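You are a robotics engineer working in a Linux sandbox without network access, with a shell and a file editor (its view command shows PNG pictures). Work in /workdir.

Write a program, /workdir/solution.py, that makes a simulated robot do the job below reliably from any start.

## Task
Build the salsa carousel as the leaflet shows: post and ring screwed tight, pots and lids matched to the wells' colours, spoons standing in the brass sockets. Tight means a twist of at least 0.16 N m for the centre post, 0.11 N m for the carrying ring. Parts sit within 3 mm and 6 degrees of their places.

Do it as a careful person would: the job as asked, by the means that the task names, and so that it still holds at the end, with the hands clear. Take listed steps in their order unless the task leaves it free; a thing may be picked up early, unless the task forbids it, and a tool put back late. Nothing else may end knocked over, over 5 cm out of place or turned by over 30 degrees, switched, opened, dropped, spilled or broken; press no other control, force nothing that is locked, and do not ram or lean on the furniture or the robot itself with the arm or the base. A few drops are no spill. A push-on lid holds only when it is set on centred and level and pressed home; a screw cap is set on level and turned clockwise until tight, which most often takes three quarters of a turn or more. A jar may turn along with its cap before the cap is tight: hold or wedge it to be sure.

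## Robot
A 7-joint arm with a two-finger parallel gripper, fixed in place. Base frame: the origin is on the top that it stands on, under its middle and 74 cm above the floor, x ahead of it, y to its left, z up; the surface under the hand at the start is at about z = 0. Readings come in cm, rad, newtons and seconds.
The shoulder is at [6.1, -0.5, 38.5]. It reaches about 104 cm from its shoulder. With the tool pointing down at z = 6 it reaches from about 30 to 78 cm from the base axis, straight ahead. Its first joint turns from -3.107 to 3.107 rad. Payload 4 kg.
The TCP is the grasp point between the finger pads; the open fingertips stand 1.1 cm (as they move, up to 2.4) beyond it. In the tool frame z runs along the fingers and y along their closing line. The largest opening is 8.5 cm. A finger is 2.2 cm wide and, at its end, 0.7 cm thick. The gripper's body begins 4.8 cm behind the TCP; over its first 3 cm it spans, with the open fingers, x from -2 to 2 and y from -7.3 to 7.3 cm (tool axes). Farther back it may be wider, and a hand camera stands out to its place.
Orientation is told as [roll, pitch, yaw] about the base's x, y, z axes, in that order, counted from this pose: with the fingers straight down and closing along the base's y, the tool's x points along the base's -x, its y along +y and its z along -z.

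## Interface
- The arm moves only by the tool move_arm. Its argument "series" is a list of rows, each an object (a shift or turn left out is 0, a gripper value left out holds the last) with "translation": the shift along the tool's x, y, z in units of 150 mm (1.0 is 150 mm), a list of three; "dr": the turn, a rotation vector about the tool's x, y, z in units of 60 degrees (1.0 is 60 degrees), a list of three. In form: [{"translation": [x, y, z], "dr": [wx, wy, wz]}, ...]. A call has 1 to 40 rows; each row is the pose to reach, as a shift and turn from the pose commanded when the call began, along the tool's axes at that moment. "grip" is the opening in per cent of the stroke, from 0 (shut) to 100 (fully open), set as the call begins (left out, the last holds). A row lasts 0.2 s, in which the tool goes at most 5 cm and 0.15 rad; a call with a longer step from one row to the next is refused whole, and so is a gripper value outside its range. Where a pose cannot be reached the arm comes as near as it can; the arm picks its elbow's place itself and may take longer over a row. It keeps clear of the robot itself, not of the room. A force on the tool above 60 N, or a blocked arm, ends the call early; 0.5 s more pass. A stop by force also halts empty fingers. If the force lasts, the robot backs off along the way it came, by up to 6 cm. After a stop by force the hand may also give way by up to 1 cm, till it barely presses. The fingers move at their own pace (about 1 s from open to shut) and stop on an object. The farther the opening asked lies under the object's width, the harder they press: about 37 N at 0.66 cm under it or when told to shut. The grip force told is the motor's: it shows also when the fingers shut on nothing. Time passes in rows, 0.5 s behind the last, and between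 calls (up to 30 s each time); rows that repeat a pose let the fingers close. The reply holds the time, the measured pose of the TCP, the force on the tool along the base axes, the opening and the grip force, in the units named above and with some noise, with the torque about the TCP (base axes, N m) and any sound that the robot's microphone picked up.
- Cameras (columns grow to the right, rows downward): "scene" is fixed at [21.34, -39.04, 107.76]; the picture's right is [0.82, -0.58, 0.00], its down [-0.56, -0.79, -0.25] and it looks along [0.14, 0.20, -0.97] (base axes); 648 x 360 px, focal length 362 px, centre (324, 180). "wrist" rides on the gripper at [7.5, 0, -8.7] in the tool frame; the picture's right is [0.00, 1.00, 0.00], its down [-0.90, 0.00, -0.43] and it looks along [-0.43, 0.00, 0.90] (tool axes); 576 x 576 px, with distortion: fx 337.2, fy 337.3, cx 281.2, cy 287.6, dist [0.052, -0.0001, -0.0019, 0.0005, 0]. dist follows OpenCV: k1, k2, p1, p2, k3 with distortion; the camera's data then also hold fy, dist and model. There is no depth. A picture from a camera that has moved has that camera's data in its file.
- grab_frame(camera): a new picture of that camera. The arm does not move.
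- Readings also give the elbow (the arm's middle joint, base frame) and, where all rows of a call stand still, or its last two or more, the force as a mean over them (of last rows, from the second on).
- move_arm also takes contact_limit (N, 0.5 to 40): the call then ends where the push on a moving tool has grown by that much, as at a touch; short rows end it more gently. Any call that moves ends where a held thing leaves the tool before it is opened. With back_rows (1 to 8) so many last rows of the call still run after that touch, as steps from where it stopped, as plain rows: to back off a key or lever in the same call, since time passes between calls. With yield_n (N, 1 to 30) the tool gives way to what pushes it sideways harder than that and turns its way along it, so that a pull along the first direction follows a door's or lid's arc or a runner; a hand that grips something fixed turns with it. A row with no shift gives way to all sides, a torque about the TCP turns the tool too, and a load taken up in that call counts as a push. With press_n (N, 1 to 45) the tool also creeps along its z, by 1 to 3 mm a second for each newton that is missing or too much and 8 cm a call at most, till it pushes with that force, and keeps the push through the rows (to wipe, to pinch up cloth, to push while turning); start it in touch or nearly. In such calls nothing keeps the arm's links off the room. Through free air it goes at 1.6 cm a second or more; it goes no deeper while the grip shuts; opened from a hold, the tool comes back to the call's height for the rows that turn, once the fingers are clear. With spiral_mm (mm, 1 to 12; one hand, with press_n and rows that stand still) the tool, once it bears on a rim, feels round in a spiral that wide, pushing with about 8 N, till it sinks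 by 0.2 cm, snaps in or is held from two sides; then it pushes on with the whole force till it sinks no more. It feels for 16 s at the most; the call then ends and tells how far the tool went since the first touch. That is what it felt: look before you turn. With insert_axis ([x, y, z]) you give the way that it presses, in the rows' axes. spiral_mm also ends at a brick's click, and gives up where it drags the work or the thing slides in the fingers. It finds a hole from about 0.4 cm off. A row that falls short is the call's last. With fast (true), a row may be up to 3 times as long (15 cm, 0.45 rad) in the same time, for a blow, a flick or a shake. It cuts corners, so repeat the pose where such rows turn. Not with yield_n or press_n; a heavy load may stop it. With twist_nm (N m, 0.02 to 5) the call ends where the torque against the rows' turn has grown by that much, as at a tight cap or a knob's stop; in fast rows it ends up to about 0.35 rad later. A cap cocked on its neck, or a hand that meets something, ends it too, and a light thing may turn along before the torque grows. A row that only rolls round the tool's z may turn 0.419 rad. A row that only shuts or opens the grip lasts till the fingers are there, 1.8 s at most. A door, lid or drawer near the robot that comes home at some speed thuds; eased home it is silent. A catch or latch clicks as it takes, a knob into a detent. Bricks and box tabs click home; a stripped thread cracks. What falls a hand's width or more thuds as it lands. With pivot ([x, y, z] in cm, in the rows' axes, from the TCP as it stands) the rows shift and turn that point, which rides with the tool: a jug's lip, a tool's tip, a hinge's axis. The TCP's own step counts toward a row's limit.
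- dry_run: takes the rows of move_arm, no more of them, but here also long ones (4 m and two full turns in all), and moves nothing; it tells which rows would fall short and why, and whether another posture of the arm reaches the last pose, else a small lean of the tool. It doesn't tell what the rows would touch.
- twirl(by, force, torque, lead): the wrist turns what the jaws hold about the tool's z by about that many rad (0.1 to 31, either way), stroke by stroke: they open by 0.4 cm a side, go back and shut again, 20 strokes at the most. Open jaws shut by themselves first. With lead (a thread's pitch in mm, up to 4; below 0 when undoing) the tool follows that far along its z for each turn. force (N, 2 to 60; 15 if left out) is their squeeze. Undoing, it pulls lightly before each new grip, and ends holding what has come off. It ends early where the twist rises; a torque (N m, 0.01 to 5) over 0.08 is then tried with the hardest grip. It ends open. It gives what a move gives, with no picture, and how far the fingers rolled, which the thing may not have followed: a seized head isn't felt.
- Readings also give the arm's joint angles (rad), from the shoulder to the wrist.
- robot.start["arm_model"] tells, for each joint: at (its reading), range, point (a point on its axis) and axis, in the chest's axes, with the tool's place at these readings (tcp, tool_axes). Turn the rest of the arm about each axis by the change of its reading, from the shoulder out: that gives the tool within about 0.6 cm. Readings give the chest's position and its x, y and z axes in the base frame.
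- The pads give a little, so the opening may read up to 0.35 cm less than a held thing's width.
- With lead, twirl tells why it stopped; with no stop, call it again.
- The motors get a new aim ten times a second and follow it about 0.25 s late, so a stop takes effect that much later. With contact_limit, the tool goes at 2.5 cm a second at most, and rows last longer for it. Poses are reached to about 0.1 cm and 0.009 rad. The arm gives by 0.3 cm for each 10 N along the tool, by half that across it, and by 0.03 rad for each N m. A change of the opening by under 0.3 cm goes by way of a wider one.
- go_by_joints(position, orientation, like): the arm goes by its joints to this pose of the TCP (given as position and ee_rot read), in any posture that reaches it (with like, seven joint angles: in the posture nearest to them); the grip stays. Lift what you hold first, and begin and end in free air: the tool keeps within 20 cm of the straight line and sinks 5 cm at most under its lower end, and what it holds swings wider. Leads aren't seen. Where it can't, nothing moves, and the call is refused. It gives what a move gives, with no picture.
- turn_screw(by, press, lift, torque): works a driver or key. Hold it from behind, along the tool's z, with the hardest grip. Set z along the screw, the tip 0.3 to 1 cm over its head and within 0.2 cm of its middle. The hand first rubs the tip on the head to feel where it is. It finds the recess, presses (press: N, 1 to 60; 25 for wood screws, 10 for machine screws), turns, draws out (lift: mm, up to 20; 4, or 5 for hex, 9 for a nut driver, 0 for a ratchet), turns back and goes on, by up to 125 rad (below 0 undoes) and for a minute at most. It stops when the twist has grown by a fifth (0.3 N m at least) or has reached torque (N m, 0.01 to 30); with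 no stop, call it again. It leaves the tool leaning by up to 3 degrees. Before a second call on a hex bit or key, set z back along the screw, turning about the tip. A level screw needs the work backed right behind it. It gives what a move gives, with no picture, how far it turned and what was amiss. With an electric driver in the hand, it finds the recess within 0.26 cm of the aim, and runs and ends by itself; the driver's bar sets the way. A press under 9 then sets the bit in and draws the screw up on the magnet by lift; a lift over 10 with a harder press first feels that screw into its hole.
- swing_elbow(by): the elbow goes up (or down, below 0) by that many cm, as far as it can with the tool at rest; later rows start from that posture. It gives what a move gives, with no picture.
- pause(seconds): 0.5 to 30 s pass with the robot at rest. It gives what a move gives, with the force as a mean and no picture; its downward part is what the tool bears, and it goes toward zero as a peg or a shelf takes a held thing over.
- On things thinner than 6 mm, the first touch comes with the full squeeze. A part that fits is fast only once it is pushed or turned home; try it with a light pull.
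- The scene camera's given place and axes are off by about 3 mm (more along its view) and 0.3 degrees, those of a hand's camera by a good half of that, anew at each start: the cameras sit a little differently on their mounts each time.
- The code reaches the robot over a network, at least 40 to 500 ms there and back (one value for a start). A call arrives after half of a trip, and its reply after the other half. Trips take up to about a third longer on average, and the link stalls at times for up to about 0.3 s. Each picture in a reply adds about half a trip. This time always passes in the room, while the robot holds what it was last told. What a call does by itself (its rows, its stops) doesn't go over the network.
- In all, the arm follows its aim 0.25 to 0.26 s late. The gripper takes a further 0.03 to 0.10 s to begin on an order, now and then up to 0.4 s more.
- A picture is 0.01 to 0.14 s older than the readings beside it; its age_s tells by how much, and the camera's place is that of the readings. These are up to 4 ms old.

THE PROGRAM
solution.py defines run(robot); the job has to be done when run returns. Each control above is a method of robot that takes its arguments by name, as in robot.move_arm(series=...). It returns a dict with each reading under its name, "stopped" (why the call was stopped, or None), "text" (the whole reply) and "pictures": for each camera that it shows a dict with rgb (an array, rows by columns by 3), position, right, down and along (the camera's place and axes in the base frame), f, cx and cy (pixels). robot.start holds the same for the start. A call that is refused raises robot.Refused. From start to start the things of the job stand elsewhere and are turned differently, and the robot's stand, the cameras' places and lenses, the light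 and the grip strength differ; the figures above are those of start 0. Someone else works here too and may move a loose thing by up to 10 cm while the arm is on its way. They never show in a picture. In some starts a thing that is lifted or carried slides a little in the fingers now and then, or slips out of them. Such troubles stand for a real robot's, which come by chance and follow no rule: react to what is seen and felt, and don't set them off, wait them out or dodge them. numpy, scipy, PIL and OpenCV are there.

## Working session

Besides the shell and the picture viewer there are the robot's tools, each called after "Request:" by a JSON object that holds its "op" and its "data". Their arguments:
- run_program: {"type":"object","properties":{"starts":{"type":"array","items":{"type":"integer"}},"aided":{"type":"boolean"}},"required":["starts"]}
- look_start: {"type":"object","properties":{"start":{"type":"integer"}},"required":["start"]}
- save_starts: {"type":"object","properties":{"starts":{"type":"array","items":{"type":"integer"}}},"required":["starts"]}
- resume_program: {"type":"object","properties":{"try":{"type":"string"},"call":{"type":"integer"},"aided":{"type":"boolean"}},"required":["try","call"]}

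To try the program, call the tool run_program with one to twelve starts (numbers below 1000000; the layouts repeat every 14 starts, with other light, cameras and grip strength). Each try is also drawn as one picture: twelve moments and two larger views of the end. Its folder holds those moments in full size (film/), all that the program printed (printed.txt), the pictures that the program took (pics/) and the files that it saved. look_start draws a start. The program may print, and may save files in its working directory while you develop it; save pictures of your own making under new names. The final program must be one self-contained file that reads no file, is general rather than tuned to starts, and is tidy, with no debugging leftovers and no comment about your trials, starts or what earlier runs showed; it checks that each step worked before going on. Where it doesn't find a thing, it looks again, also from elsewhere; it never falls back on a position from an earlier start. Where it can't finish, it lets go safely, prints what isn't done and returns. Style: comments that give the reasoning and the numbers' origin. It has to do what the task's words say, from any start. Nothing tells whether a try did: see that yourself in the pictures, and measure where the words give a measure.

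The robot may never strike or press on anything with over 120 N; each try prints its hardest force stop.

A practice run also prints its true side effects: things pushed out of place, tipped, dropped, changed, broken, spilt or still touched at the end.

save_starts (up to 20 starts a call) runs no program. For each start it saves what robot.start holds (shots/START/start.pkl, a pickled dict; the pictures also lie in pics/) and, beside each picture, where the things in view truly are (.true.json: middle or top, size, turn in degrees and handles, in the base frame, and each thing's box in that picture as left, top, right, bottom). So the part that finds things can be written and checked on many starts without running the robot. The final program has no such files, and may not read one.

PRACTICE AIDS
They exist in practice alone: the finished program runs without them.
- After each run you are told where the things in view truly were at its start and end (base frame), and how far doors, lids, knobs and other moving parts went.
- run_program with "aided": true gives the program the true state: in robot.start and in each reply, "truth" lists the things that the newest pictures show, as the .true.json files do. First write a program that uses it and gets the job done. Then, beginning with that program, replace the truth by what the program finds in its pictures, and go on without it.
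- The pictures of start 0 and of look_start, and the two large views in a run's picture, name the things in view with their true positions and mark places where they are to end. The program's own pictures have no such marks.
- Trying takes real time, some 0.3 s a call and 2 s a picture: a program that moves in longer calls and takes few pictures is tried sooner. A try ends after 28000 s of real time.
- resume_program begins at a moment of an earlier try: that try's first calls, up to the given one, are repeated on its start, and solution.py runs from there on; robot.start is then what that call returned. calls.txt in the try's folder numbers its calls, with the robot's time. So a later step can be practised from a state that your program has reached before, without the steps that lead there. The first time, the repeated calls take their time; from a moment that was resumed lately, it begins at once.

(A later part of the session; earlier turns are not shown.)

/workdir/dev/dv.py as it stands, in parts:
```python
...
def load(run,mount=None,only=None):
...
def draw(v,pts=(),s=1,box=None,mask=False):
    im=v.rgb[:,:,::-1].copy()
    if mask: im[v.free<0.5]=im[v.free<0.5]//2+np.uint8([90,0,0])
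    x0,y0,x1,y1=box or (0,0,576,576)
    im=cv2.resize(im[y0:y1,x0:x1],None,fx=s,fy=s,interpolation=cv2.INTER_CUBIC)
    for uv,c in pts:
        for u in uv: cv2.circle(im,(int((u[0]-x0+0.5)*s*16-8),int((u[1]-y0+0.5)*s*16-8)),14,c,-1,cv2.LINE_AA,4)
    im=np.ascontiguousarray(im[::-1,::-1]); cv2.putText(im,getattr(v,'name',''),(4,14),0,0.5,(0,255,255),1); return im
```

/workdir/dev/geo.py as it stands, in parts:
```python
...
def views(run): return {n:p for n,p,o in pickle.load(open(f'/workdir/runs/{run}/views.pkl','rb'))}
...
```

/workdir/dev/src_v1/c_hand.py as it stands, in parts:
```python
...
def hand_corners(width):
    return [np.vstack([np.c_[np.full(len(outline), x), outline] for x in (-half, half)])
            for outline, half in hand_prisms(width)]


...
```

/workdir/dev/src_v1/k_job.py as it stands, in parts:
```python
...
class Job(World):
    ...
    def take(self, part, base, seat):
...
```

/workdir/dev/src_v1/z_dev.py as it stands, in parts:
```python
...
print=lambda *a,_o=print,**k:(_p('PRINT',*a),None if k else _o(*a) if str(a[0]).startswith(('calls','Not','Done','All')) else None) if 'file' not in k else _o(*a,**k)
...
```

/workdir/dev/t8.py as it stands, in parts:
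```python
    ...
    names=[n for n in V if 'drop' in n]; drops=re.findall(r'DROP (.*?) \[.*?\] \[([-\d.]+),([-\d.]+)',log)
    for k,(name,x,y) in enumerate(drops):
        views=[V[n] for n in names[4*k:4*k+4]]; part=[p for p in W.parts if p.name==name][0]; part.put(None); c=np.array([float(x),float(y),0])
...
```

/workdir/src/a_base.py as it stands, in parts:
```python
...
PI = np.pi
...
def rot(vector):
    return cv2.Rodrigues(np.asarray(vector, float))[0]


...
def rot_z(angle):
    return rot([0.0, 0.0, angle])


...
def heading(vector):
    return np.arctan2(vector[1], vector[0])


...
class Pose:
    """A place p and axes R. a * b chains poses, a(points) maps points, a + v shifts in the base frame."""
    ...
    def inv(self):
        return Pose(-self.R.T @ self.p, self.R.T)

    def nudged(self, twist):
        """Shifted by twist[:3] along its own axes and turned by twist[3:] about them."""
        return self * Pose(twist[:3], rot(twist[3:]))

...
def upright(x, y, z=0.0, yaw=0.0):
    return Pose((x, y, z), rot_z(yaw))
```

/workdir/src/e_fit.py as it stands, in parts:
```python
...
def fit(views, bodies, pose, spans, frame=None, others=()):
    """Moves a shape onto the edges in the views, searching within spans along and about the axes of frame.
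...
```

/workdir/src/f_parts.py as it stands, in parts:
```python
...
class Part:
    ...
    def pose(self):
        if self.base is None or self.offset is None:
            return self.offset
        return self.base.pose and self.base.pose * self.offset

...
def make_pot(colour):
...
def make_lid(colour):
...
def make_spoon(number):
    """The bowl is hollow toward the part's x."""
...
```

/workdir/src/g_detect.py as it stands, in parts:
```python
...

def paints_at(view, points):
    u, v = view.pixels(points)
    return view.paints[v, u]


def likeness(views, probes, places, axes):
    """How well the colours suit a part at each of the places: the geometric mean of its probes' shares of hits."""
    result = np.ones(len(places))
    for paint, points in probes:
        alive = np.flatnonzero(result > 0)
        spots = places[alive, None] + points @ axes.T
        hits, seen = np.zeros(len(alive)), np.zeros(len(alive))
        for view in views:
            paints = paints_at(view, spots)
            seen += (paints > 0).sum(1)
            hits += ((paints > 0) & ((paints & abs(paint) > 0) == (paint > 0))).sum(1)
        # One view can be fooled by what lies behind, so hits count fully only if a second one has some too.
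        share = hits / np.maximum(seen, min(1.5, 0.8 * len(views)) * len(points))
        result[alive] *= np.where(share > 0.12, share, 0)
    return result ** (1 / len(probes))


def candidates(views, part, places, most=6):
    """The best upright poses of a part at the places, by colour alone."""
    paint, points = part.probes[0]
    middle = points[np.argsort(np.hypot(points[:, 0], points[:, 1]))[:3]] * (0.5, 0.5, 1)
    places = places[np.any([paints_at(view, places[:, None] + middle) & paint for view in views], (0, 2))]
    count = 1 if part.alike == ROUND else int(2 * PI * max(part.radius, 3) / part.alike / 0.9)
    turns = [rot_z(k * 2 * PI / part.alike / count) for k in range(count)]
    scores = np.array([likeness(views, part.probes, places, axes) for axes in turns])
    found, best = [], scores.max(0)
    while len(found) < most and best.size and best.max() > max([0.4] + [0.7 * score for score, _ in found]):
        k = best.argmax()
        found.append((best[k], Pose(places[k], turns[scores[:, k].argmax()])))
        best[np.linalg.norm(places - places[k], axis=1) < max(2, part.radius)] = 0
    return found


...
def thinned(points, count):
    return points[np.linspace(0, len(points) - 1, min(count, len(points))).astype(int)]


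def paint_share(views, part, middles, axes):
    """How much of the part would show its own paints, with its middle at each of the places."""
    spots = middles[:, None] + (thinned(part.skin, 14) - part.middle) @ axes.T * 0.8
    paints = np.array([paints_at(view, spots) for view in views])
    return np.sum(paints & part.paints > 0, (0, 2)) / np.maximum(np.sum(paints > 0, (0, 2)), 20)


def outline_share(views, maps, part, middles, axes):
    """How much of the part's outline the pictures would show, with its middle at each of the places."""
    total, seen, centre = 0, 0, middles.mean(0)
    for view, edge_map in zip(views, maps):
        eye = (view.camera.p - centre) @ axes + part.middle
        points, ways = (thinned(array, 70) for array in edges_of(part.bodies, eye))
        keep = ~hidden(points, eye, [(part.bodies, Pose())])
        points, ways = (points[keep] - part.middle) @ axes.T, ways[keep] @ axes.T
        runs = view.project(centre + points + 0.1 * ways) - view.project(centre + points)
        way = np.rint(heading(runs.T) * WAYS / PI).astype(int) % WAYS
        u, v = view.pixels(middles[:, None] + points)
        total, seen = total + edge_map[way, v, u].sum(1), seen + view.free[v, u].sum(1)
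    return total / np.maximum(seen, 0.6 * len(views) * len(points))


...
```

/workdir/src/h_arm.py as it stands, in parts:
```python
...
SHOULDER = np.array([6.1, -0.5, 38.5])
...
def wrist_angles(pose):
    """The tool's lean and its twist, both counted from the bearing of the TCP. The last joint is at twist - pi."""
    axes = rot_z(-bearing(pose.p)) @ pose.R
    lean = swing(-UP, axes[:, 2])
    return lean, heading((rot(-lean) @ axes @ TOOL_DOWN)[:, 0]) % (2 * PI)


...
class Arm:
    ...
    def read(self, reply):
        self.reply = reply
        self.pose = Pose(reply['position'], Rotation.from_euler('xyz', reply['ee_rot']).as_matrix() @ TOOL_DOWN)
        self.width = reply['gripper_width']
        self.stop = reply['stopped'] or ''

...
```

```bash
cd /workdir; pkill -f t8.py; cat > src/d_view.py <<'E'


# ---------------------------------------------------------------- pictures

def sample(image, uv):
    flat = np.float32(uv).reshape(-1, 2)
    padded = np.zeros((-(-len(flat) // 1024) * 1024, 2), np.float32)  # remap takes no maps over 32767 long
    padded[:len(flat)] = flat
    found = cv2.remap(image, padded.reshape(-1, 1024, 2), None, cv2.INTER_LINEAR, borderMode=cv2.BORDER_CONSTANT)
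    return found.reshape((-1,) + image.shape[2:])[:len(flat)].reshape(uv.shape[:-1] + image.shape[2:])


def camera_of(picture):
    u, _, vt = np.linalg.svd(np.array([picture['right'], picture['down'], picture['along']], float).T)
    return Pose(picture['position'], u @ vt)


class View:
    """A picture of the wrist camera, freed of its lens's distortion.

    mount is the correction of the camera's given place, shared by all views. free marks what the hand doesn't hide.
    """

    def __init__(self, picture, tool, width, mount):
        self.given, self.tool, self.mount = camera_of(picture), tool, mount
        self.lens = np.array([[picture['f'], 0, picture['cx']], [0, picture.get('fy', picture['f']), picture['cy']],
                              [0, 0, 1]])
        rgb = np.float32(picture['rgb'])
        maps = cv2.initUndistortRectifyMap(self.lens, np.array(picture.get('dist', np.zeros(5)), float), None,
                                           self.lens, rgb.shape[1::-1], cv2.CV_32FC1)
        self.soft = np.maximum(cv2.remap(cv2.GaussianBlur(rgb, (0, 0), 0.6), *maps, cv2.INTER_LANCZOS4), 0)
        hand = cv2.remap(np.zeros(rgb.shape[:2], np.uint8), *maps, cv2.INTER_NEAREST, borderValue=1)
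        for corners in hand_corners(width):
            corners[:, 2] = np.maximum(corners[:, 2], -8.0)  # the rest lies behind the camera
            cv2.fillConvexPoly(hand, cv2.convexHull(np.int32(np.clip(self.project(tool(corners)), -3000, 3000))), 1)
        hand[[0, -1]] = hand[:, [0, -1]] = 1
        self.free = np.float32(1 - cv2.dilate(hand, np.ones((9, 9), np.uint8)))
        self.paints = None

    @property
    def camera(self):
        return self.given.nudged(self.mount)

    def project(self, points):
        q = self.camera.inv()(points) @ self.lens.T
        return q[..., :2] / np.maximum(q[..., 2:], 1e-3)

    def pixels(self, places, points):
        """The flat index of the pixel of each place + each point. What is out of view falls on the picture's border."""
        camera, (height, width) = self.camera, self.free.shape
        a, b = (np.float32(self.lens @ (array @ camera.R).T) for array in (places - camera.p, points))
        scale = 1 / np.maximum(a[2, :, None] + b[2], 1e-3)
        u, v = (np.int32(np.clip((a[k, :, None] + b[k]) * scale + 0.5, 0, end - 1))
                for k, end in enumerate((width, height)))
        return v * width + u

    def shows(self, points):
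        return sample(self.free, self.project(points)) > 0.99

    def from_hand(self):
        """The same view in the tool's axes."""
        view = copy.copy(self)
        view.given = self.tool.inv() * self.given
        return view
E
python - <<'E'
p='src/g_detect.py'; s=open(p).read()
s=s.replace('''def paints_at(view, points):
    u, v = view.pixels(points)
    return view.paints[v, u]''','''def paints_at(view, places, points):
    return view.paints.take(view.pixels(places, points))''')
s=s.replace('''        spots = places[alive, None] + points @ axes.T
''','').replace("paints = paints_at(view, spots)\n","paints = paints_at(view, places[alive], points @ axes.T)\n")
s=s.replace("paints_at(view, places[:, None] + middle)","paints_at(view, places, middle)")
s=s.replace('''    spots = middles[:, None] + (thinned(part.skin, 14) - part.middle) @ axes.T * 0.8
    paints = np.array([paints_at(view, spots) for view in views])''','''    points = 0.8 * (thinned(part.skin, 14) - part.middle) @ axes.T
    paints = np.array([paints_at(view, middles, points) for view in views])''')
s=s.replace('''        u, v = view.pixels(middles[:, None] + points)
        total, seen = total + edge_map[way, v, u].sum(1), seen + view.free[v, u].sum(1)
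    return total / np.maximum(seen, 0.6 * len(views) * len(points))''','''        pixels = view.pixels(middles, points)
        total = total + edge_map.take(pixels + np.int32(way * view.free.size)).sum(1)
        seen, whole = seen + view.free.take(pixels).sum(1), whole + len(points)
    return total / np.maximum(seen, 0.6 * whole)''').replace("total, seen, centre = 0, 0, middles.mean(0)","total, seen, whole, centre = 0, 0, 0, middles.mean(0)")
open(p,'w').write(s)
p='dev/dv.py'; s=open(p).read()
import re
s=re.sub(r"v\.soft=\(v\.soft if.*?\); v\.truth","v.truth",s).replace("im=v.rgb[:,:,::-1].copy()","im=np.uint8(v.soft[:,:,::-1].clip(0,255)).copy()")
open(p,'w').write(s)
E
cd dev; grep -n 'View(' dv.py; export OMP_NUM_THREADS=1; sed -i 's/for k,(name,x,y) in enumerate(drops):/for k,(name,x,y) in enumerate(drops[:int(os.environ.get("N",99))]):/' t8.py; N=1 python -m cProfile -s tottime t8.py 8 2>&1 | head -22 | cut -c1-150
```

```text
17:        v=View(p,tool_of(o),o['gripper_width'],o.get('mount',mount)); v.truth=o.get('truth'); v.o=o; v.name=n; V[n]=v
8 centre post score 0.94 sup 0.94 n 390 rank 0 2nd [np.float64(0.51)] at [35.4 27.1  5.6] err [-0.02  0.03  0.12] tilt 85/85 48+6s
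         6502804 function calls (6479287 primitive calls) in 65.201 seconds

   Ordered by: internal time

   ncalls  tottime  percall  cumtime  percall filename:lineno(function)
     5517    9.499    0.002    9.499    0.002 {method 'take' of 'numpy.ndarray' objects}
      453    4.220    0.009    9.595    0.021 src:961(resting)
    11112    4.119    0.000    5.266    0.000 src:314(<genexpr>)
     4354    3.600    0.001   11.808    0.003 src:129(edges)
     1941    3.479    0.002    3.479    0.002 {remap}
     3704    3.436    0.001    9.676    0.003 src:309(pixels)
    14276    3.097    0.000    3.099    0.000 _methods.py:98(_clip)
      907    2.716    0.003    4.987    0.005 src:944(cells)
    64233    2.660    0.000    2.660    0.000 {method 'reduce' of 'numpy.ufunc' objects}
     2189    1.830    0.001    4.987    0.002 src:200(hidden)
       64    1.619    0.025    2.009    0.031 src:660(paint_map)
     4806    1.507    0.000    1.734    0.000 src:123(holds)
    16478    1.236    0.000    1.236    0.000 {Rodrigues}
    23342    1.177    0.000    1.574    0.000 _index_tricks_impl.py:344(__getitem__)
       97    1.116    0.012    1.116    0.012 {GaussianBlur}
      453    0.932    0.002   31.230    0.069 src:744(outline_share)
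```

```bash
cd /workdir/dev; export OMP_NUM_THREADS=1; (timeout 900 python t8.py 5 7 > o0.txt 2>&1 &) ; timeout 570 python t8.py 8 9 > o1.txt 2>&1; cat o0.txt o1.txt | sed 's/np.float64//'
```

```text
5 centre post score 0.92 sup 0.92 n 361 rank 0 2nd [(0.46)] at [44.6 -5.   1.5] err [-0.05 -0.02  0.02] tilt 91/91 41+6s
5 carrying ring none
5 spoon 1 score 0.86 sup 0.86 n 327 rank 0 2nd [(0.71)] at [26.7 23.2  4.8] err [ 0.05 -0.06  0.14] tilt 90/90 171+7s
5 yellow lid none
5 yellow pot score 0.87 sup 0.87 n 876 rank 0 2nd [(0.6)] at [22.8 25.5  6.3] err [-0.06 -0.07  0.07] tilt 0/0 12+9s
5 spoon 2 score 0.85 sup 0.85 n 349 rank 0 2nd [(0.74)] at [33.4 25.4  4.9] err [ 0.04 -0.1   0.15] tilt 89/90 163+6s
5 red lid score 0.92 sup 0.92 n 310 rank 2 2nd [] at [61.5  0.1  1.7] err [ 0.02 -0.04  0.04] tilt 1/0 12+5s
5 red pot score 0.71 sup 0.71 n 506 rank 0 2nd [] at [50.5 13.3  3. ] err [ 0.09  0.05 -0.02] tilt 69/70 13+6s
7 centre post score 0.94 sup 0.94 n 369 rank 0 2nd [(0.48)] at [57.1  1.7  1.5] err [-0.   -0.04 -0.03] tilt 91/91 36+5s
7 carrying ring score 0.61 sup 0.83 n 369 rank 0 2nd [(0.42)] at [24.9 26.2  5. ] err [0.02 0.13 0.12] tilt 102/101 21+7s
8 centre post score 0.94 sup 0.94 n 390 rank 0 2nd [(0.51)] at [35.4 27.1  5.6] err [-0.02  0.03  0.12] tilt 85/85 41+7s
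8 carrying ring score 0.85 sup 0.85 n 304 rank 0 2nd [] at [51.3  7.3  2.6] err [-0.01 -0.03 -0.09] tilt 0/0 26+7s
8 spoon 1 score 0.85 sup 0.85 n 307 rank 0 2nd [(0.72)] at [46.6 20.6  0.5] err [ 0.18 -0.06  0.04] tilt 90/90 173+5s
8 yellow lid score 0.97 sup 0.97 n 328 rank 0 2nd [(0.51)] at [62.8  0.6  1.7] err [-0.01  0.03 -0.02] tilt 0/0 11+6s
8 yellow pot score 0.81 sup 0.81 n 539 rank 1 2nd [] at [38.8 34.   3.9] err [0.05 0.05 0.04] tilt 144/142 14+9s
8 spoon 2 score 0.86 sup 0.86 n 311 rank 0 2nd [(0.65)] at [42.1 -5.2  0.5] err [ 0.14 -0.08  0.02] tilt 91/90 180+4s
8 red lid none
8 red pot none
9 centre post score 0.94 sup 0.94 n 366 rank 0 2nd [(0.47)] at [43.7 -4.8  1.5] err [-0.01 -0.02 -0.02] tilt 91/91 35+4s
```

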